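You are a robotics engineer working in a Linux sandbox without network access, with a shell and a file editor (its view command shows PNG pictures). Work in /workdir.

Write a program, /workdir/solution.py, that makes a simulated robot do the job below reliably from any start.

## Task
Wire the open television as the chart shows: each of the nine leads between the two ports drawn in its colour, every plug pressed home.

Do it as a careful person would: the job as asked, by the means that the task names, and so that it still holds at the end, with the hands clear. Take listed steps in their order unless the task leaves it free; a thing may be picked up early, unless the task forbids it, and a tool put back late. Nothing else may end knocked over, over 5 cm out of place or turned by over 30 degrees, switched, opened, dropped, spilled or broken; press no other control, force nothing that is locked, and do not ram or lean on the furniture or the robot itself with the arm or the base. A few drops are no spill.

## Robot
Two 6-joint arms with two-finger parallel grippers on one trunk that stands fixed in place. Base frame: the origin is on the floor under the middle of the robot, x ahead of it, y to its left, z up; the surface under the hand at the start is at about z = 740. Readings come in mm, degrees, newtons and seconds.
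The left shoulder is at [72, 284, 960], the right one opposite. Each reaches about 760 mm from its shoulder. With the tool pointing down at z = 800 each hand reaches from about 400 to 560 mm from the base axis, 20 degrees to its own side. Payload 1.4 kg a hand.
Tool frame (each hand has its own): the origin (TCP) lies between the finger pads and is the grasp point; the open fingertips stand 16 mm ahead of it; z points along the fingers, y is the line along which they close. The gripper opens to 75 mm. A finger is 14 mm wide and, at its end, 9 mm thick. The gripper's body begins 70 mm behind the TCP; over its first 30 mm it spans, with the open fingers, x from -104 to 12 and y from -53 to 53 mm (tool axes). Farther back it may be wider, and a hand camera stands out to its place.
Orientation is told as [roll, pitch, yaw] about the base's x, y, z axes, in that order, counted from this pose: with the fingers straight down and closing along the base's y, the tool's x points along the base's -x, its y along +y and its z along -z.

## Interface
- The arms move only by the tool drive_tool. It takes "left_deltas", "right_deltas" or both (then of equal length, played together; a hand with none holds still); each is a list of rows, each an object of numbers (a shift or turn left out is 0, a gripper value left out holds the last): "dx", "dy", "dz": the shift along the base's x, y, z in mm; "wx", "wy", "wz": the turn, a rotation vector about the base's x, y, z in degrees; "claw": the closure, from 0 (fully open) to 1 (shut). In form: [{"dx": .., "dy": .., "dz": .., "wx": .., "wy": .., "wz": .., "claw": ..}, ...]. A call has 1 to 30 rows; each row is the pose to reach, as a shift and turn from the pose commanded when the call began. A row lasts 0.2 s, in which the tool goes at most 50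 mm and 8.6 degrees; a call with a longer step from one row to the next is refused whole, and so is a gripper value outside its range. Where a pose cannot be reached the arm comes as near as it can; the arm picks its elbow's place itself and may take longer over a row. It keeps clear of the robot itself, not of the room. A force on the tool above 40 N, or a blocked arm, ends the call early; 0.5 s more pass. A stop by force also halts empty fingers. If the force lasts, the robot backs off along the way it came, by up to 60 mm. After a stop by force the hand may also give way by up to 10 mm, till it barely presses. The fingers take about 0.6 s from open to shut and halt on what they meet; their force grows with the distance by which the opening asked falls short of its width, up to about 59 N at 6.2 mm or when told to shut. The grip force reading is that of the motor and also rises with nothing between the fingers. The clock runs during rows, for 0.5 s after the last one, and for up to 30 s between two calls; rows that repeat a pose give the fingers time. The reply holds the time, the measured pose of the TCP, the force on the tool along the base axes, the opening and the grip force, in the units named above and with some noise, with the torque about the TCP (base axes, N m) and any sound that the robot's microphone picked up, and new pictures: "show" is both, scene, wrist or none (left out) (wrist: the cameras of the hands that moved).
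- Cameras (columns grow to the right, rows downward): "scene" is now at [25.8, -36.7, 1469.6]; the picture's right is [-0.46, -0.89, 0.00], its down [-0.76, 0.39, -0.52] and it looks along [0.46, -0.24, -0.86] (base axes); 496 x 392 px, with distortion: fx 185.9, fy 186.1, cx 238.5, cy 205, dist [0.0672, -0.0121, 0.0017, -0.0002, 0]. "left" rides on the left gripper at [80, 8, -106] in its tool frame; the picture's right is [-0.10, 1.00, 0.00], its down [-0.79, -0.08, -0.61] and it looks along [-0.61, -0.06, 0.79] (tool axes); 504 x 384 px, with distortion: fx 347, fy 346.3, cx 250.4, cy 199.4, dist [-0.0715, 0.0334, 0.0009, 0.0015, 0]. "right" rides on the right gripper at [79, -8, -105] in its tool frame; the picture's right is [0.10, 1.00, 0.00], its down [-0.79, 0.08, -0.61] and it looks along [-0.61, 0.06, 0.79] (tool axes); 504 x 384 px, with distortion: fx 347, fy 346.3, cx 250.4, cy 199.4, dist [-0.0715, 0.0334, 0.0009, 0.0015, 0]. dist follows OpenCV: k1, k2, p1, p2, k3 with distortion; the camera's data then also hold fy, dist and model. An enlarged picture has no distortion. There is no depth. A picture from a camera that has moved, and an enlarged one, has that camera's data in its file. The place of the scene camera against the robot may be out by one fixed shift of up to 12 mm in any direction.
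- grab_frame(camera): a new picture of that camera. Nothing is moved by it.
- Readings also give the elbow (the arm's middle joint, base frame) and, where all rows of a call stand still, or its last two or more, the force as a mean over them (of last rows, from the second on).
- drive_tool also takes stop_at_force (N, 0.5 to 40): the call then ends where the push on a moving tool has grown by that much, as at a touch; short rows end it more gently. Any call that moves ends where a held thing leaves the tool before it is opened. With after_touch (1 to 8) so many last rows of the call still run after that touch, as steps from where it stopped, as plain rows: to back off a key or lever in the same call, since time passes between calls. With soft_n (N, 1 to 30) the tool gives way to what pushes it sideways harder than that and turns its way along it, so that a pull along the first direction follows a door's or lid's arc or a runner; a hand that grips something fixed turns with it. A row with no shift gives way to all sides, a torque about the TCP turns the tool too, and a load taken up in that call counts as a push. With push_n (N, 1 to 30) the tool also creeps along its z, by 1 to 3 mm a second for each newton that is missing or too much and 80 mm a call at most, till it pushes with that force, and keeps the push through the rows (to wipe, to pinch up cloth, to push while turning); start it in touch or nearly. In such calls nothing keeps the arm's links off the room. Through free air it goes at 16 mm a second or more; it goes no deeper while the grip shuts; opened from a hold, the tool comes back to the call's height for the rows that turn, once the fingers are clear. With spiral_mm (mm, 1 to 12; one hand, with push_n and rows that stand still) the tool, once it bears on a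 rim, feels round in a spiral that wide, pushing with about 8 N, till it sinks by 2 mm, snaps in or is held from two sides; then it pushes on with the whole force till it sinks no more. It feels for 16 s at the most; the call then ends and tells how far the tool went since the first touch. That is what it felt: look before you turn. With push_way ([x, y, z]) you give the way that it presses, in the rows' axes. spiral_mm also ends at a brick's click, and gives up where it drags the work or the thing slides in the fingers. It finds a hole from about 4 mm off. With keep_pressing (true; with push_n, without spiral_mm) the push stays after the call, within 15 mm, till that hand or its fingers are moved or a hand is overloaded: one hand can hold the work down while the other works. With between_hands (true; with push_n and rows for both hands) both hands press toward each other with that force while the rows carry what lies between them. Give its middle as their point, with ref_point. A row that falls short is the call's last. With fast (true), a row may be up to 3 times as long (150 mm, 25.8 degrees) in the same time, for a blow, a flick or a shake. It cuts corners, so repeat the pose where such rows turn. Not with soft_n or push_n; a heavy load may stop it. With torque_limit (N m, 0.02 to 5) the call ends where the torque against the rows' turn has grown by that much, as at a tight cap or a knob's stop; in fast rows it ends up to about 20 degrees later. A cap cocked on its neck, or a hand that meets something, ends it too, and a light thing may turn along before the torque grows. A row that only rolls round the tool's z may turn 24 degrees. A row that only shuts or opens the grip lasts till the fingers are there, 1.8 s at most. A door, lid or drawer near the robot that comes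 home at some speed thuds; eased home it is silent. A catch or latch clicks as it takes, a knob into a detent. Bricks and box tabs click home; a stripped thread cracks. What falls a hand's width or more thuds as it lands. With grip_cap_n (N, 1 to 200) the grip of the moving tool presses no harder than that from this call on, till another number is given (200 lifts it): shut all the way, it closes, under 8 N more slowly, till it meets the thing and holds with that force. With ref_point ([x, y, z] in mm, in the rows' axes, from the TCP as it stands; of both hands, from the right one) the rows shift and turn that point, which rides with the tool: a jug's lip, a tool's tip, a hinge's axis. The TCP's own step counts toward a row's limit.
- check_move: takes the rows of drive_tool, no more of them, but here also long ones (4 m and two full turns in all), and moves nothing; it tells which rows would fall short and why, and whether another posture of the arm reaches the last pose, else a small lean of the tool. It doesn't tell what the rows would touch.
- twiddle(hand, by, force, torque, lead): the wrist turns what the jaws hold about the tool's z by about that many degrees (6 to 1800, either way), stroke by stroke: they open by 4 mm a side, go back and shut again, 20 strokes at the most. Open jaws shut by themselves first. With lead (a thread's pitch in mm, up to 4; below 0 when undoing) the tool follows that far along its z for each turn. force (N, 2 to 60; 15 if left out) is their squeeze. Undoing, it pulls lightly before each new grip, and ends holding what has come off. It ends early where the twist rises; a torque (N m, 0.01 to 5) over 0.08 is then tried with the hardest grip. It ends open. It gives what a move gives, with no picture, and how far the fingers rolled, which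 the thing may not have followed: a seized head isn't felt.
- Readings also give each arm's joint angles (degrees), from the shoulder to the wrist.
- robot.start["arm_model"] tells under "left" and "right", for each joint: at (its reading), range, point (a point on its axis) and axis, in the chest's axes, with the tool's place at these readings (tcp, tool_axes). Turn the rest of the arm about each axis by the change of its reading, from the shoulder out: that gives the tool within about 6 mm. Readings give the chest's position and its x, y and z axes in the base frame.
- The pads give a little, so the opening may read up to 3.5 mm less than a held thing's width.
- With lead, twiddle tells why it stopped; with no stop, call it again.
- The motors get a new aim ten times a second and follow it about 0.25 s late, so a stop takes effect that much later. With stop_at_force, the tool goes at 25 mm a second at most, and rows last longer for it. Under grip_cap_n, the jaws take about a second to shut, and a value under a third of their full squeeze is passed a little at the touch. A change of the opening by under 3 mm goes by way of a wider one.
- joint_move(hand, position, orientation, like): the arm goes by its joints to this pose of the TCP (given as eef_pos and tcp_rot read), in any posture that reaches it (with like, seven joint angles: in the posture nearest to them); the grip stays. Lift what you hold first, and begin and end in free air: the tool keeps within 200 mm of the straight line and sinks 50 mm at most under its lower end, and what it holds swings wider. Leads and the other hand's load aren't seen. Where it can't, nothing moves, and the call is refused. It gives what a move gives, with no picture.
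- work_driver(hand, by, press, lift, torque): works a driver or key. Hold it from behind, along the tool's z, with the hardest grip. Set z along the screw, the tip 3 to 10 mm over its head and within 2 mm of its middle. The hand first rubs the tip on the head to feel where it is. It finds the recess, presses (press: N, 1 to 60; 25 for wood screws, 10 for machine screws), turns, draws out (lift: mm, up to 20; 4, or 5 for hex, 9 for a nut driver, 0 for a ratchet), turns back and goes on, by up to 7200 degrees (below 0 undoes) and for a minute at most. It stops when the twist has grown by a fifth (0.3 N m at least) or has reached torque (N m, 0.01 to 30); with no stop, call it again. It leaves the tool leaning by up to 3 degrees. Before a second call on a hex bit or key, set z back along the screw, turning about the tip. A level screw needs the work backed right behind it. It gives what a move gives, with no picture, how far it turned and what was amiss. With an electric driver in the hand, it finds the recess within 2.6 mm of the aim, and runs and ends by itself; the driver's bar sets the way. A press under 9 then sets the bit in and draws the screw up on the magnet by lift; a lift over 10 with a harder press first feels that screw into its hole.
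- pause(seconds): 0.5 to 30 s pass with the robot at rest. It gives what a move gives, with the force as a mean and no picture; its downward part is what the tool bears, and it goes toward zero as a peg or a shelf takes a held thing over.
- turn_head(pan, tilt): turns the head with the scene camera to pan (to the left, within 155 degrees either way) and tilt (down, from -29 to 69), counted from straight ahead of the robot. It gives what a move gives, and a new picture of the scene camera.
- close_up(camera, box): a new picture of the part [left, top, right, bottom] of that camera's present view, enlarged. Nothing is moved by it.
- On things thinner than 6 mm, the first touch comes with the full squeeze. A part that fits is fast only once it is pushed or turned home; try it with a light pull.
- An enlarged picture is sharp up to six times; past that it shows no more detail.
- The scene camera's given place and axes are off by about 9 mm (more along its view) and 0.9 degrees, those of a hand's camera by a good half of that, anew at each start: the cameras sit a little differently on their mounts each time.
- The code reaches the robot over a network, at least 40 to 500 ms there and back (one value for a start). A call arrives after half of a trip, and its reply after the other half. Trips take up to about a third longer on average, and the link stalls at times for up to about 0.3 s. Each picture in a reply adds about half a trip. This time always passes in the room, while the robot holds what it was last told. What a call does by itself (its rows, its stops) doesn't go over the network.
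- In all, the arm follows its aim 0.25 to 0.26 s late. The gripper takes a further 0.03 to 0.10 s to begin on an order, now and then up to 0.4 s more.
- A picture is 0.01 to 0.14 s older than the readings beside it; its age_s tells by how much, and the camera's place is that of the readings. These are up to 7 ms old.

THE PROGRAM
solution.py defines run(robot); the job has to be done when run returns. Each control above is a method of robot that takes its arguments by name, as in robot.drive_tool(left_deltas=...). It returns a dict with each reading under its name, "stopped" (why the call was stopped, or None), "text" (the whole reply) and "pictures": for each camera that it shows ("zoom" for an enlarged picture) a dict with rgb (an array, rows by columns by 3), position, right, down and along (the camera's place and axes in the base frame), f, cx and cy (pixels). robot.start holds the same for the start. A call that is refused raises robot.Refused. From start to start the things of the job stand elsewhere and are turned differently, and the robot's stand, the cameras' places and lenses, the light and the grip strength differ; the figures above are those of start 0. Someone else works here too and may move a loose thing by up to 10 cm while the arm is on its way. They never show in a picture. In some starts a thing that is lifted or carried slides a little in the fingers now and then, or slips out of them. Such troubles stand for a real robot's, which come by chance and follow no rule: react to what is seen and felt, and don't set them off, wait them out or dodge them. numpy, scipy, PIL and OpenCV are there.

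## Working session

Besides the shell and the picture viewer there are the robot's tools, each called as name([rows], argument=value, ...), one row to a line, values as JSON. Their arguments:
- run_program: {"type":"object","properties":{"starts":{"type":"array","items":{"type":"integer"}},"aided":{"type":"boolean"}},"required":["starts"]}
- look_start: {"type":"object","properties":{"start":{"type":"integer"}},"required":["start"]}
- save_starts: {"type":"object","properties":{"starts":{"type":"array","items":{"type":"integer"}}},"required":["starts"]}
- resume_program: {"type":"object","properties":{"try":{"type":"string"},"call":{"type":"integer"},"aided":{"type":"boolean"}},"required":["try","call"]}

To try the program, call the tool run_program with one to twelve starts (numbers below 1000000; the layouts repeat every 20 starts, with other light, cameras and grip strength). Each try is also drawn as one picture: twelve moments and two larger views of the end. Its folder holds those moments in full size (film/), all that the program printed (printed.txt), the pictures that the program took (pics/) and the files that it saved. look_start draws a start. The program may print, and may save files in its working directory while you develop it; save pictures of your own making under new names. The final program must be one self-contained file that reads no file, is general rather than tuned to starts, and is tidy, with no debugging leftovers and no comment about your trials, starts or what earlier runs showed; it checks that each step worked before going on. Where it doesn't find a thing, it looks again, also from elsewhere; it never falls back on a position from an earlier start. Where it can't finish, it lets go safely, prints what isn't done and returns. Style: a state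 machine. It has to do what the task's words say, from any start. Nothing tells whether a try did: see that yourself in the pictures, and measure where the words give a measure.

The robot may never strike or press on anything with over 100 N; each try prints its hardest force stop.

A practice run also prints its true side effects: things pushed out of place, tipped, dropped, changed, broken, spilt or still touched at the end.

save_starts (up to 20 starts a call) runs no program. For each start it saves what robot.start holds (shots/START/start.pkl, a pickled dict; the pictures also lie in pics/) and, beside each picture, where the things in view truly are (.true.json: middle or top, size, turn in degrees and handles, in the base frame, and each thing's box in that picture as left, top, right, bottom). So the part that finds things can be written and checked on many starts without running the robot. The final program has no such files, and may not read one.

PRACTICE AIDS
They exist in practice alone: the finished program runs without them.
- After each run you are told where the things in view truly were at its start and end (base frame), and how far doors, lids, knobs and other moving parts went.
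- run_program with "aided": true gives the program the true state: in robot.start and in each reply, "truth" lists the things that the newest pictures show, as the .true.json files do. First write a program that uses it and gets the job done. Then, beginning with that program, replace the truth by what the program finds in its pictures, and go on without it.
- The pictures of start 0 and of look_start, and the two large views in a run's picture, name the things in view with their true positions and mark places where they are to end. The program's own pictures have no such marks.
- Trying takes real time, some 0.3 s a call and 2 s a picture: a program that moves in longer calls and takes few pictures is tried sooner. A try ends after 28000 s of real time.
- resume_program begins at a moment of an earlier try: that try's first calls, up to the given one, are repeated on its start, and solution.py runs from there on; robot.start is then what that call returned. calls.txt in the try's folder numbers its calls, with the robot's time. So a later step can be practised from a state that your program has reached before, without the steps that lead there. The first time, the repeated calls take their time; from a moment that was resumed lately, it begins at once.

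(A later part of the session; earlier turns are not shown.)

```bash
cd /workdir/dev; ls; cat mk.sh; cat e34.py; wc -l p*.py ../solution.py
```

```text
a.png
all.py
ap.py
b.png
ba0.pkl
ba0.py
ba1.pkl
ba1.py
boxes.py
boxes.txt
c1.py
c2.py
clut.py
dm.py
dv.py
e1.py
e10.py
e11.py
e12.py
e13.py
e14.py
e15.py
e16.py
e17.py
e18.py
e19.py
e2.py
e20.py
e21.py
e22.py
e22lib.py
e23.py
e24.py
e25.py
e26.py
e27.py
e28.py
e29.py
e3.py
e30.py
e31.py
e32.py
e33.py
e34.py
e4.py
e5.py
e6.py
e7.py
e8.py
e9.py
ecommon.py
ed.py
el2.py
elas.py
etools.py
ev.py
ev2.py
fake.py
ff.py
fill.py
fing.py
fing2.py
fitrect.py
g.py
hd.py
held.py
held2.py
ho.py
ho2.py
hplan.py
hv.py
kin0.py
kv.py
lay.py
layouts.pkl
lg.sh
lib.py
m.py
m0.png
m12.png
m18.png
m6.png
mk.sh
mont.py
ms.py
ms2.py
mt.py
mv.py
np3.py
old1
old2
old3
old4
old5
old6
old_p3.py
ortho.py
ov.py
p0_dbg.py
p1_geom.py
p2_tv.py
p3_plug.py
p4_hand.py
p5_arm.py
p6_work.py
p7_job.py
p8_dbg.py
pd.py
plate.pkl
plate.py
plate2.py
plot.py
pops.py
q1.py
q2.py
q3.py
q4.py
q5.py
reach.py
reach2.py
reg.pkl
reg.py
sets040.pkl
sg.py
sh.py
shape.py
sm.py
st.py
t.py
t1.py
t2.py
t3.py
t4.py
t5.py
t6.py
t7.py
t8.py
top.py
v.sh
x1.py
x2.py
x3.py
x4.py
zv.py
#!/bin/bash
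cd /workdir/dev; cat p[0-8]_*.py "$@" > ../solution.py; python -c "import ast;ast.parse(open('../solution.py').read())"

_K=[0]
def ONLY(seed):
    sets=[('pink','yellow','green'),('brown','yellow','orange'),('white','orange','green'),('red','yellow','green'),('blue','purple','orange'),('brown','white','red')]
    return sets[seed%6]
_call2=Rig.call
def call2(self,control,**k):
    if self.reply['clock']>1000: print('time cap');raise KeyboardInterrupt
    return _call2(self,control,**k)
Rig.call=call2
def run(robot):
    try: Job(robot).run()
    except KeyboardInterrupt: pass
_plug_in=plug_in;_ORDER=[];_DONE=set()
def plug_in(arm,lead,socket):
    if lead.colour not in _ORDER: _ORDER.append(lead.colour)
    if lead.colour==_ORDER[0] and socket not in _DONE and (lead.seated or _SEED%12<6):
        _DONE.add(socket);raise Setback('TEST regrip')
    _plug_in(arm,lead,socket)
_let_go=let_go
def let_go(arm):
    if len(_ORDER)==2 and not arm.rig.right.holds() and 'pop' not in _DONE:
        _DONE.add('pop');P('TEST pop');arm.move(lifted(arm.tool(),10),lifted(arm.tool(),22),pace=5);arm.move(lifted(arm.tool(),-3),pace=5)
    _let_go(arm)
    50 p0_dbg.py
   276 p1_geom.py
   138 p2_tv.py
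   260 p3_plug.py
   107 p4_hand.py
   241 p5_arm.py
   433 p6_work.py
   382 p7_job.py
     6 p8_dbg.py
    31 pd.py
    16 plate.py
    18 plate2.py
    12 plot.py
    16 pops.py
  1917 ../solution.py
  3903 total
```

run_program(starts=[0,2,3,4,5,7,9,11,12,13,14,17], aided=true)

```text
start 0: the program ran to its end; ended at 1002 s after 450 calls; force stops 0; side effects: none; picture: runs/053_start0/film.png
truly, at the start (base frame, mm): yellow lead middle [388.0, -165.0, 746.0]; yellow plug middle [275.0, -165.0, 748.0], turned -90.0 degrees; yellow plug middle [501.0, -165.0, 748.0], turned -90.0 degrees; blue lead middle [388.0, -200.0, 746.0]; blue plug middle [275.0, -200.0, 748.0], turned -90.0 degrees; blue plug middle [501.0, -200.0, 748.0], turned -90.0 degrees; brown lead middle [388.0, -235.0, 746.0]; brown plug middle [275.0, -235.0, 748.0], turned -90.0 degrees; brown plug middle [501.0, -235.0, 748.0], turned -90.0 degrees; green lead middle [388.0, -270.0, 746.0]; green plug middle [275.0, -270.0, 748.0], turned -90.0 degrees; green plug middle [501.0, -270.0, 748.0], turned -90.0 degrees; white lead middle [388.0, -305.0, 746.0]; white plug middle [275.0, -305.0, 748.0], turned -90.0 degrees; white plug middle [501.0, -305.0, 748.0], turned -90.0 degrees; pink lead middle [388.0, -340.0, 746.0]
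truly, at the end (base frame, mm): yellow lead middle [354.0, -165.0, 746.0]; yellow plug middle [242.0, -162.0, 748.0], turned -91.0 degrees; yellow plug middle [467.0, -167.0, 748.0], turned -90.0 degrees; blue lead middle [448.0, 99.0, 787.0]; blue plug middle [422.0, 41.0, 793.0], turned -89.0 degrees; blue plug middle [510.0, 108.0, 752.0], turned -25.0 degrees; brown lead middle [354.0, -235.0, 746.0]; brown plug middle [241.0, -233.0, 748.0], turned -91.0 degrees; brown plug middle [467.0, -235.0, 748.0], turned -89.0 degrees; green lead middle [353.0, -270.0, 746.0]; green plug middle [240.0, -268.0, 748.0], turned -91.0 degrees; green plug middle [466.0, -269.0, 748.0], turned -89.0 degrees; white lead middle [353.0, -305.0, 746.0]; white plug middle [240.0, -303.0, 748.0], turned -91.0 degrees; white plug middle [466.0, -304.0, 748.0], turned -89.0 degrees; pink lead middle [351.0, -340.0, 746.0]
time cap

start 2: the program ran to its end; ended at 973 s after 457 calls; force stops 0; side effects: tw red lead is still touched; picture: runs/053_start2/film.png
truly, at the start (base frame, mm): yellow lead middle [391.0, -218.0, 746.0]; yellow plug middle [278.0, -211.0, 748.0], turned -94.0 degrees; yellow plug middle [504.0, -226.0, 748.0], turned -94.0 degrees; blue lead middle [389.0, -253.0, 746.0]; blue plug middle [276.0, -246.0, 748.0], turned -94.0 degrees; blue plug middle [501.0, -261.0, 748.0], turned -94.0 degrees; brown lead middle [386.0, -288.0, 746.0]; brown plug middle [274.0, -280.0, 748.0], turned -94.0 degrees; brown plug middle [499.0, -296.0, 748.0], turned -94.0 degrees; green lead middle [384.0, -323.0, 746.0]; green plug middle [271.0, -315.0, 748.0], turned -94.0 degrees; green plug middle [497.0, -331.0, 748.0], turned -94.0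 degrees; white lead middle [382.0, -358.0, 746.0]; white plug middle [269.0, -350.0, 748.0], turned -94.0 degrees; white plug middle [494.0, -366.0, 748.0], turned -94.0 degrees; pink lead middle [379.0, -393.0, 746.0]
truly, at the end (base frame, mm): yellow lead middle [329.0, 52.0, 846.0]; yellow plug middle [293.0, 55.0, 792.0], turned -85.0 degrees; yellow plug middle [369.0, 33.0, 794.0], turned -85.0 degrees; blue lead middle [343.0, -246.0, 746.0]; blue plug middle [231.0, -239.0, 748.0], turned -94.0 degrees; blue plug middle [456.0, -255.0, 748.0], turned -94.0 degrees; brown lead middle [341.0, -281.0, 746.0]; brown plug middle [228.0, -274.0, 748.0], turned -94.0 degrees; brown plug middle [454.0, -290.0, 748.0], turned -95.0 degrees; green lead middle [332.0, -6.0, 846.0]; green plug middle [304.0, -25.0, 792.0], turned -85.0 degrees; green plug middle [373.0, -12.0, 792.0], turned -85.0 degrees; white lead middle [336.0, -352.0, 746.0]; white plug middle [224.0, -344.0, 748.0], turned -94.0 degrees; white plug middle [449.0, -362.0, 748.0], turned -95.0 degrees; pink lead middle [334.0, -387.0, 746.0]
Not done: the pink lead has 0 of its 2 plugs in.
Not done: the brown lead has 0 of its 2 plugs in.
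Not done: the white lead has 0 of its 2 plugs in.
Not done: the blue lead has 0 of its 2 plugs in.
Not done: the red lead has 0 of its 2 plugs in.
Not done: the purple lead has 0 of its 2 plugs in.
Not done: the orange lead has 0 of its 2 plugs in.

start 3: the program ran to its end; ended at 1001 s after 468 calls; force stops 0; side effects: tw yellow a is still touched; tw yellow lead is still touched; picture: runs/053_start3/film.png
truly, at the start (base frame, mm): yellow lead middle [382.0, -165.0, 746.0]; yellow plug middle [269.0, -174.0, 748.0], turned -86.0 degrees; yellow plug middle [494.0, -157.0, 748.0], turned -86.0 degrees; blue lead middle [384.0, -200.0, 746.0]; blue plug middle [272.0, -209.0, 748.0], turned -86.0 degrees; blue plug middle [497.0, -191.0, 748.0], turned -86.0 degrees; brown lead middle [387.0, -235.0, 746.0]; brown plug middle [274.0, -244.0, 748.0], turned -86.0 degrees; brown plug middle [500.0, -226.0, 748.0], turned -86.0 degrees; green lead middle [390.0, -270.0, 746.0]; green plug middle [277.0, -278.0, 748.0], turned -86.0 degrees; green plug middle [502.0, -261.0, 748.0], turned -86.0 degrees; white lead middle [392.0, -305.0, 746.0]; white plug middle [280.0, -313.0, 748.0], turned -86.0 degrees; white plug middle [505.0, -296.0, 748.0], turned -86.0 degrees; pink lead middle [395.0, -340.0, 746.0]
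truly, at the end (base frame, mm): yellow lead middle [330.0, -125.0, 950.0]; yellow plug middle [336.0, -107.0, 990.0], turned 179.0 degrees; yellow plug middle [330.0, -126.0, 851.0], turned 166.0 degrees; blue lead middle [348.0, -205.0, 746.0]; blue plug middle [235.0, -213.0, 748.0], turned -86.0 degrees; blue plug middle [461.0, -197.0, 748.0], turned -86.0 degrees; brown lead middle [351.0, -240.0, 746.0]; brown plug middle [238.0, -248.0, 748.0], turned -86.0 degrees; brown plug middle [464.0, -230.0, 748.0], turned -85.0 degrees; green lead middle [291.0, 49.0, 847.0]; green plug middle [262.0, 34.0, 792.0], turned -92.0 degrees; green plug middle [332.0, 39.0, 793.0], turned -91.0 degrees; white lead middle [356.0, -309.0, 746.0]; white plug middle [243.0, -318.0, 748.0], turned -86.0 degrees; white plug middle [468.0, -300.0, 748.0], turned -85.0 degrees; pink lead middle [367.0, -304.0, 751.0]
time cap

start 4: the program ran to its end; ended at 1001 s after 479 calls; force stops 0; side effects: tw blue a is still touched; tw blue lead is still touched; tw orange lead is still touched; picture: runs/053_start4/film.png
truly, at the start (base frame, mm): yellow lead middle [350.0, -215.0, 746.0]; yellow plug middle [237.0, -212.0, 748.0], turned -92.0 degrees; blue lead middle [349.0, -250.0, 746.0]; blue plug middle [236.0, -247.0, 748.0], turned -92.0 degrees; blue plug middle [462.0, -253.0, 748.0], turned -92.0 degrees; brown lead middle [348.0, -285.0, 746.0]; brown plug middle [235.0, -282.0, 748.0], turned -92.0 degrees; brown plug middle [461.0, -288.0, 748.0], turned -92.0 degrees; green lead middle [347.0, -320.0, 746.0]; green plug middle [234.0, -317.0, 748.0], turned -92.0 degrees; green plug middle [460.0, -323.0, 748.0], turned -92.0 degrees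; white lead middle [346.0, -355.0, 746.0]; white plug middle [233.0, -352.0, 748.0], turned -92.0 degrees; white plug middle [459.0, -358.0, 748.0], turned -92.0 degrees; pink lead middle [345.0, -390.0, 746.0]; pink plug middle [232.0, -387.0, 748.0], turned -92.0 degrees
truly, at the end (base frame, mm): yellow lead middle [308.0, -221.0, 746.0]; yellow plug middle [195.0, -216.0, 748.0], turned -93.0 degrees; yellow plug middle [420.0, -225.0, 748.0], turned -92.0 degrees; blue lead middle [318.0, -257.0, 819.0]; blue plug middle [316.0, -265.0, 863.0], turned -179.0 degrees; blue plug middle [337.0, -283.0, 749.0], turned 19.0 degrees; brown lead middle [305.0, -291.0, 746.0]; brown plug middle [192.0, -287.0, 748.0], turned -92.0 degrees; brown plug middle [418.0, -295.0, 748.0], turned -92.0 degrees; green lead middle [303.0, -326.0, 746.0]; green plug middle [190.0, -321.0, 748.0], turned -93.0 degrees; green plug middle [416.0, -329.0, 748.0], turned -92.0 degrees; white lead middle [302.0, -361.0, 746.0]; white plug middle [189.0, -356.0, 748.0], turned -92.0 degrees; white plug middle [415.0, -365.0, 748.0], turned -92.0 degrees; pink lead middle [300.0, -395.0, 746.0]
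time cap

start 5: the program ran to its end; ended at 1001 s after 416 calls; force stops 0; side effects: tw orange b is still touched; picture: runs/053_start5/film.png
truly, at the start (base frame, mm): yellow lead middle [407.0, -176.0, 746.0]; yellow plug middle [294.0, -169.0, 748.0], turned -93.0 degrees; yellow plug middle [520.0, -182.0, 748.0], turned -93.0 degrees; blue lead middle [405.0, -211.0, 746.0]; blue plug middle [292.0, -204.0, 748.0], turned -93.0 degrees; blue plug middle [518.0, -217.0, 748.0], turned -93.0 degrees; brown lead middle [403.0, -246.0, 746.0]; brown plug middle [290.0, -239.0, 748.0], turned -93.0 degrees; brown plug middle [516.0, -252.0, 748.0], turned -93.0 degrees; green lead middle [401.0, -281.0, 746.0]; green plug middle [288.0, -274.0, 748.0], turned -93.0 degrees; green plug middle [514.0, -287.0, 748.0], turned -93.0 degrees; white lead middle [399.0, -316.0, 746.0]; white plug middle [286.0, -309.0, 748.0], turned -93.0 degrees; white plug middle [512.0, -322.0, 748.0], turned -93.0 degrees; pink lead middle [397.0, -350.0, 746.0]
truly, at the end (base frame, mm): yellow lead middle [365.0, -173.0, 746.0]; yellow plug middle [252.0, -166.0, 748.0], turned -93.0 degrees; yellow plug middle [478.0, -179.0, 748.0], turned -93.0 degrees; blue lead middle [475.0, 131.0, 836.0]; blue plug middle [451.0, 86.0, 792.0], turned -83.0 degrees; blue plug middle [492.0, 141.0, 786.0], turned -74.0 degrees; brown lead middle [363.0, -243.0, 746.0]; brown plug middle [250.0, -236.0, 748.0], turned -93.0 degrees; green lead middle [361.0, -278.0, 746.0]; green plug middle [248.0, -271.0, 748.0], turned -93.0 degrees; white lead middle [359.0, -313.0, 746.0]; white plug middle [246.0, -306.0, 748.0], turned -93.0 degrees; white plug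 middle [472.0, -319.0, 748.0], turned -93.0 degrees; pink lead middle [358.0, -348.0, 746.0]; pink plug middle [245.0, -341.0, 748.0], turned -93.0 degrees; pink plug middle [471.0, -354.0, 748.0], turned -93.0 degrees
time cap

start 7: the program ran to its end; ended at 956 s after 440 calls; force stops 0; side effects: none; picture: runs/053_start7/film.png
truly, at the start (base frame, mm): yellow lead middle [346.0, -215.0, 746.0]; yellow plug middle [233.0, -213.0, 748.0], turned -91.0 degrees; yellow plug middle [459.0, -218.0, 748.0], turned -91.0 degrees; blue lead middle [345.0, -250.0, 746.0]; blue plug middle [232.0, -248.0, 748.0], turned -91.0 degrees; blue plug middle [458.0, -253.0, 748.0], turned -91.0 degrees; brown lead middle [344.0, -285.0, 746.0]; brown plug middle [231.0, -283.0, 748.0], turned -91.0 degrees; brown plug middle [457.0, -288.0, 748.0], turned -91.0 degrees; green lead middle [343.0, -320.0, 746.0]; green plug middle [231.0, -318.0, 748.0], turned -91.0 degrees; green plug middle [456.0, -323.0, 748.0], turned -91.0 degrees; white lead middle [343.0, -355.0, 746.0]; white plug middle [230.0, -353.0, 748.0], turned -91.0 degrees; white plug middle [456.0, -358.0, 748.0], turned -91.0 degrees; pink lead middle [342.0, -390.0, 746.0]
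truly, at the end (base frame, mm): yellow lead middle [294.0, -230.0, 746.0]; yellow plug middle [182.0, -225.0, 748.0], turned -94.0 degrees; yellow plug middle [407.0, -232.0, 748.0], turned -90.0 degrees; blue lead middle [290.0, -265.0, 746.0]; blue plug middle [177.0, -260.0, 748.0], turned -95.0 degrees; blue plug middle [403.0, -261.0, 748.0], turned -85.0 degrees; brown lead middle [307.0, -262.0, 754.0]; brown plug middle [239.0, -290.0, 754.0], turned -24.0 degrees; brown plug middle [403.0, -294.0, 751.0], turned -100.0 degrees; green lead middle [291.0, -337.0, 746.0]; green plug middle [404.0, -340.0, 748.0], turned -90.0 degrees; white lead middle [345.0, 94.0, 831.0]; white plug middle [346.0, 134.0, 792.0], turned -82.0 degrees; white plug middle [358.0, 58.0, 795.0], turned -81.0 degrees; pink lead middle [288.0, -407.0, 746.0]; pink plug middle [175.0, -402.0, 748.0], turned -93.0 degrees
Not done: the pink lead has 0 of its 2 plugs in.
Not done: the brown lead has 0 of its 2 plugs in.
Not done: the blue lead has 0 of its 2 plugs in.
Not done: the purple lead has 0 of its 2 plugs in.
Not done: the yellow lead has 0 of its 2 plugs in.
Not done: the orange lead has 0 of its 2 plugs in.
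Not done: the green lead has 0 of its 2 plugs in.

start 9: the program ran to its end; ended at 874 s after 340 calls; force stops 0; side effects: none; picture: runs/053_start9/film.png
truly, at the start (base frame, mm): yellow lead middle [338.0, -165.0, 746.0]; yellow plug middle [225.0, -165.0, 748.0], turned -90.0 degrees; yellow plug middle [451.0, -165.0, 748.0], turned -90.0 degrees; blue lead middle [338.0, -200.0, 746.0]; blue plug middle [225.0, -200.0, 748.0], turned -90.0 degrees; blue plug middle [451.0, -200.0, 748.0], turned -90.0 degrees; brown lead middle [338.0, -235.0, 746.0]; brown plug middle [225.0, -235.0, 748.0], turned -90.0 degrees; brown plug middle [451.0, -235.0, 748.0], turned -90.0 degrees; green lead middle [338.0, -270.0, 746.0]; green plug middle [225.0, -270.0, 748.0], turned -90.0 degrees; green plug middle [451.0, -270.0, 748.0], turned -90.0 degrees; white lead middle [338.0, -305.0, 746.0]; white plug middle [225.0, -305.0, 748.0], turned -90.0 degrees; white plug middle [451.0, -305.0, 748.0], turned -90.0 degrees; pink lead middle [338.0, -340.0, 746.0]
truly, at the end (base frame, mm): yellow lead middle [292.0, -177.0, 746.0]; yellow plug middle [179.0, -170.0, 748.0], turned -94.0 degrees; yellow plug middle [405.0, -182.0, 748.0], turned -92.0 degrees; blue lead middle [290.0, -212.0, 746.0]; blue plug middle [178.0, -205.0, 748.0], turned -94.0 degrees; blue plug middle [403.0, -218.0, 748.0], turned -92.0 degrees; brown lead middle [288.0, -247.0, 746.0]; brown plug middle [401.0, -253.0, 748.0], turned -92.0 degrees; green lead middle [292.0, -280.0, 750.0]; green plug middle [182.0, -260.0, 748.0], turned -107.0 degrees; green plug middle [402.0, -285.0, 754.0], turned -95.0 degrees; white lead middle [285.0, -317.0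, 746.0]; white plug middle [397.0, -322.0, 748.0], turned -92.0 degrees; pink lead middle [283.0, -351.0, 746.0]; purple lead middle [281.0, -386.0, 746.0]; purple plug middle [394.0, -390.0, 748.0], turned -92.0 degrees
Not done: the pink lead has 0 of its 2 plugs in.
Not done: the brown lead has 0 of its 2 plugs in.
Not done: the white lead has 0 of its 2 plugs in.
Not done: the blue lead has 0 of its 2 plugs in.
Not done: the red lead has 0 of its 2 plugs in.
Not done: the purple lead has 0 of its 2 plugs in.
Not done: the yellow lead has 0 of its 2 plugs in.
Not done: the orange lead has 0 of its 2 plugs in.
Not done: the green lead has 0 of its 2 plugs in.

start 11: the program ran to its end; ended at 1000 s after 426 calls; force stops 0; side effects: tw red a is still touched; picture: runs/053_start11/film.png
truly, at the start (base frame, mm): yellow lead middle [401.0, -225.0, 746.0]; yellow plug middle [289.0, -212.0, 748.0], turned -97.0 degrees; yellow plug middle [513.0, -239.0, 748.0], turned -97.0 degrees; blue lead middle [397.0, -260.0, 746.0]; blue plug middle [284.0, -246.0, 748.0], turned -97.0 degrees; blue plug middle [509.0, -274.0, 748.0], turned -97.0 degrees; brown lead middle [392.0, -295.0, 746.0]; brown plug middle [280.0, -281.0, 748.0], turned -97.0 degrees; brown plug middle [505.0, -308.0, 748.0], turned -97.0 degrees; green lead middle [388.0, -329.0, 746.0]; green plug middle [276.0, -316.0, 748.0], turned -97.0 degrees; green plug middle [500.0, -343.0, 748.0], turned -97.0 degrees; white lead middle [384.0, -364.0, 746.0]; white plug middle [272.0, -351.0, 748.0], turned -97.0 degrees; white plug middle [496.0, -378.0, 748.0], turned -97.0 degrees; pink lead middle [380.0, -399.0, 746.0]
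truly, at the end (base frame, mm): yellow lead middle [356.0, 30.0, 820.0]; yellow plug middle [300.0, 31.0, 792.0], turned -90.0 degrees; yellow plug middle [390.0, -27.0, 789.0], turned -122.0 degrees; blue lead middle [357.0, -256.0, 746.0]; blue plug middle [244.0, -243.0, 748.0], turned -97.0 degrees; blue plug middle [469.0, -267.0, 748.0], turned -96.0 degrees; brown lead middle [352.0, -290.0, 746.0]; brown plug middle [240.0, -278.0, 748.0], turned -96.0 degrees; green lead middle [330.0, -18.0, 818.0]; green plug middle [304.0, -48.0, 795.0], turned -90.0 degrees; green plug middle [374.0, -42.0, 792.0], turned -90.0 degrees; white lead middle [345.0, -360.0, 746.0]; white plug middle [232.0, -347.0, 748.0], turned -96.0 degrees; white plug middle [457.0, -372.0, 748.0], turned -96.0 degrees; pink lead middle [341.0, -395.0, 746.0]; pink plug middle [228.0, -382.0, 748.0], turned -96.0 degrees
time cap

start 12: the program ran to its end; ended at 1001 s after 492 calls; force stops 0; side effects: tw green b is still touched; tw green lead is still touched; picture: runs/053_start12/film.png
truly, at the start (base frame, mm): yellow lead middle [393.0, -123.0, 746.0]; yellow plug middle [281.0, -117.0, 748.0], turned -93.0 degrees; yellow plug middle [506.0, -130.0, 748.0], turned -93.0 degrees; blue lead middle [391.0, -158.0, 746.0]; blue plug middle [278.0, -151.0, 748.0], turned -93.0 degrees; blue plug middle [504.0, -165.0, 748.0], turned -93.0 degrees; brown lead middle [389.0, -193.0, 746.0]; brown plug middle [276.0, -186.0, 748.0], turned -93.0 degrees; brown plug middle [502.0, -200.0, 748.0], turned -93.0 degrees; green lead middle [387.0, -228.0, 746.0]; green plug middle [274.0, -221.0, 748.0], turned -93.0 degrees; green plug middle [500.0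, -235.0, 748.0], turned -93.0 degrees; white lead middle [385.0, -263.0, 746.0]; white plug middle [272.0, -256.0, 748.0], turned -93.0 degrees; white plug middle [498.0, -270.0, 748.0], turned -93.0 degrees; pink lead middle [383.0, -298.0, 746.0]
truly, at the end (base frame, mm): yellow lead middle [359.0, -94.0, 762.0]; yellow plug middle [278.0, -119.0, 753.0], turned -31.0 degrees; yellow plug middle [460.0, -127.0, 752.0], turned -110.0 degrees; blue lead middle [345.0, -153.0, 746.0]; blue plug middle [232.0, -144.0, 748.0], turned -96.0 degrees; blue plug middle [458.0, -157.0, 748.0], turned -91.0 degrees; brown lead middle [343.0, -185.0, 746.0]; brown plug middle [230.0, -179.0, 748.0], turned -93.0 degrees; brown plug middle [456.0, -192.0, 748.0], turned -94.0 degrees; green lead middle [299.0, 59.0, 836.0]; green plug middle [281.0, 34.0, 792.0], turned -89.0 degrees; green plug middle [350.0, 40.0, 798.0], turned -89.0 degrees; white lead middle [341.0, -254.0, 746.0]; white plug middle [228.0, -247.0, 748.0], turned -92.0 degrees; white plug middle [454.0, -261.0, 748.0], turned -93.0 degrees; pink lead middle [339.0, -289.0, 746.0]
time cap

start 13: the program ran to its end; ended at 663 s after 324 calls; force stops 2, the hardest at 43 N; side effects: tw set is still touched; picture: runs/053_start13/film.png
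truly, at the start (base frame, mm): yellow lead middle [340.0, -167.0, 746.0]; yellow plug middle [227.0, -167.0, 748.0], turned -90.0 degrees; yellow plug middle [453.0, -168.0, 748.0], turned -90.0 degrees; blue lead middle [340.0, -202.0, 746.0]; blue plug middle [227.0, -202.0, 748.0], turned -90.0 degrees; blue plug middle [453.0, -203.0, 748.0], turned -90.0 degrees; brown lead middle [340.0, -237.0, 746.0]; brown plug middle [227.0, -237.0, 748.0], turned -90.0 degrees; brown plug middle [453.0, -238.0, 748.0], turned -90.0 degrees; green lead middle [340.0, -272.0, 746.0]; green plug middle [227.0, -272.0, 748.0], turned -90.0 degrees; green plug middle [453.0, -273.0, 748.0], turned -90.0 degrees; white lead middle [340.0, -307.0, 746.0]; white plug middle [227.0, -307.0, 748.0], turned -90.0 degrees; white plug middle [453.0, -308.0, 748.0], turned -90.0 degrees; pink lead middle [340.0, -342.0, 746.0]
truly, at the end (base frame, mm): yellow lead middle [300.0, -171.0, 746.0]; yellow plug middle [187.0, -169.0, 748.0], turned -91.0 degrees; yellow plug middle [413.0, -175.0, 748.0], turned -92.0 degrees; blue lead middle [300.0, -206.0, 746.0]; blue plug middle [187.0, -204.0, 748.0], turned -91.0 degrees; blue plug middle [413.0, -209.0, 748.0], turned -92.0 degrees; green lead middle [293.0, -276.0, 746.0]; green plug middle [406.0, -279.0, 748.0], turned -92.0 degrees; white lead middle [387.0, 120.0, 833.0]; white plug middle [356.0, 170.0, 792.0], turned -97.0 degrees; white plug middle [372.0, 79.0, 785.0], turned -101.0 degrees; pink lead middle [296.0, -346.0, 746.0]; pink plug middle [409.0, -349.0, 748.0], turned -92.0 degrees; purple lead middle [296.0, -381.0, 746.0]; purple plug middle [409.0, -384.0, 748.0], turned -92.0 degrees; red lead middle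 [295.0, -416.0, 746.0]
Stopping: a pose was out of reach.
Not done: the pink lead has 0 of its 2 plugs in.
Not done: the brown lead has 1 of its 2 plugs in.
Not done: the white lead has 1 of its 2 plugs in.
Not done: the blue lead has 0 of its 2 plugs in.
Not done: the red lead has 0 of its 2 plugs in.
Not done: the purple lead has 0 of its 2 plugs in.
Not done: the yellow lead has 0 of its 2 plugs in.
Not done: the orange lead has 0 of its 2 plugs in.
Not done: the green lead has 0 of its 2 plugs in.

start 14: the program ran to its end; ended at 657 s after 314 calls; force stops 0; side effects: tw white lead is still touched; picture: runs/053_start14/film.png
truly, at the start (base frame, mm): yellow lead middle [336.0, -171.0, 746.0]; yellow plug middle [223.0, -174.0, 748.0], turned -89.0 degrees; blue lead middle [337.0, -206.0, 746.0]; blue plug middle [224.0, -209.0, 748.0], turned -89.0 degrees; blue plug middle [450.0, -204.0, 748.0], turned -89.0 degrees; brown lead middle [337.0, -241.0, 746.0]; brown plug middle [224.0, -244.0, 748.0], turned -89.0 degrees; brown plug middle [450.0, -239.0, 748.0], turned -89.0 degrees; green lead middle [338.0, -276.0, 746.0]; green plug middle [225.0, -279.0, 748.0], turned -89.0 degrees; green plug middle [451.0, -274.0, 748.0], turned -89.0 degrees; white lead middle [339.0, -311.0, 746.0]; white plug middle [226.0, -314.0, 748.0], turned -89.0 degrees; white plug middle [452.0, -309.0, 748.0], turned -89.0 degrees; pink lead middle [339.0, -346.0, 746.0]; pink plug middle [227.0, -348.0, 748.0], turned -89.0 degrees
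truly, at the end (base frame, mm): yellow lead middle [295.0, -178.0, 746.0]; yellow plug middle [182.0, -179.0, 748.0], turned -89.0 degrees; yellow plug middle [408.0, -179.0, 748.0], turned -90.0 degrees; blue lead middle [295.0, -213.0, 746.0]; blue plug middle [182.0, -214.0, 748.0], turned -89.0 degrees; blue plug middle [409.0, -214.0, 748.0], turned -90.0 degrees; green lead middle [296.0, -283.0, 746.0]; green plug middle [409.0, -284.0, 748.0], turned -90.0 degrees; white lead middle [326.0, 177.0, 805.0]; white plug middle [372.0, 203.0, 792.0], turned -89.0 degrees; white plug middle [325.0, 102.0, 789.0], turned -8.0 degrees; pink lead middle [295.0, -353.0, 746.0]; purple lead middle [296.0, -388.0, 746.0]; purple plug middle [409.0, -388.0, 748.0], turned -90.0 degrees; red lead middle [296.0, -423.0, 746.0]; red plug middle [183.0, -424.0, 748.0], turned -89.0 degrees
Stopping: a pose was out of reach.
Not done: the pink lead has 0 of its 2 plugs in.
Not done: the white lead has 1 of its 2 plugs in.
Not done: the blue lead has 0 of its 2 plugs in.
Not done: the red lead has 0 of its 2 plugs in.
Not done: the purple lead has 0 of its 2 plugs in.
Not done: the yellow lead has 0 of its 2 plugs in.
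Not done: the orange lead has 0 of its 2 plugs in.
Not done: the green lead has 0 of its 2 plugs in.

start 17: the program ran to its end; ended at 1005 s after 440 calls; force stops 0; side effects: tw blue a is still touched; tw blue lead is still touched; picture: runs/053_start17/film.png
truly, at the start (base frame, mm): yellow lead middle [334.0, -169.0, 746.0]; yellow plug middle [221.0, -174.0, 748.0], turned -87.0 degrees; yellow plug middle [447.0, -165.0, 748.0], turned -87.0 degrees; blue lead middle [336.0, -204.0, 746.0]; blue plug middle [223.0, -209.0, 748.0], turned -87.0 degrees; blue plug middle [448.0, -199.0, 748.0], turned -87.0 degrees; brown lead middle [337.0, -239.0, 746.0]; brown plug middle [224.0, -244.0, 748.0], turned -87.0 degrees; brown plug middle [450.0, -234.0, 748.0], turned -87.0 degrees; green lead middle [339.0, -274.0, 746.0]; green plug middle [226.0, -279.0, 748.0], turned -87.0 degrees; green plug middle [452.0, -269.0, 748.0], turned -87.0 degrees; white lead middle [340.0, -309.0, 746.0]; white plug middle [227.0, -314.0, 748.0], turned -87.0 degrees; white plug middle [453.0, -304.0, 748.0], turned -87.0 degrees; pink lead middle [342.0, -344.0, 746.0]
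truly, at the end (base frame, mm): yellow lead middle [297.0, -182.0, 746.0]; yellow plug middle [184.0, -183.0, 748.0], turned -90.0 degrees; yellow plug middle [410.0, -179.0, 748.0], turned -88.0 degrees; blue lead middle [353.0, -207.0, 818.0]; blue plug middle [351.0, -215.0, 860.0], turned -175.0 degrees; blue plug middle [373.0, -237.0, 750.0], turned 23.0 degrees; brown lead middle [289.0, -251.0, 746.0]; brown plug middle [176.0, -252.0, 748.0], turned -90.0 degrees; brown plug middle [402.0, -249.0, 749.0], turned -87.0 degrees; green lead middle [294.0, -286.0, 746.0]; green plug middle [181.0, -288.0, 748.0], turned -90.0 degrees; green plug middle [407.0, -283.0, 748.0], turned -87.0 degrees; white lead middle [295.0, -321.0, 746.0]; white plug middle [182.0, -323.0, 748.0], turned -90.0 degrees; white plug middle [408.0, -318.0, 748.0], turned -88.0 degrees; pink lead middle [299.0, -357.0, 746.0]
time cap
```

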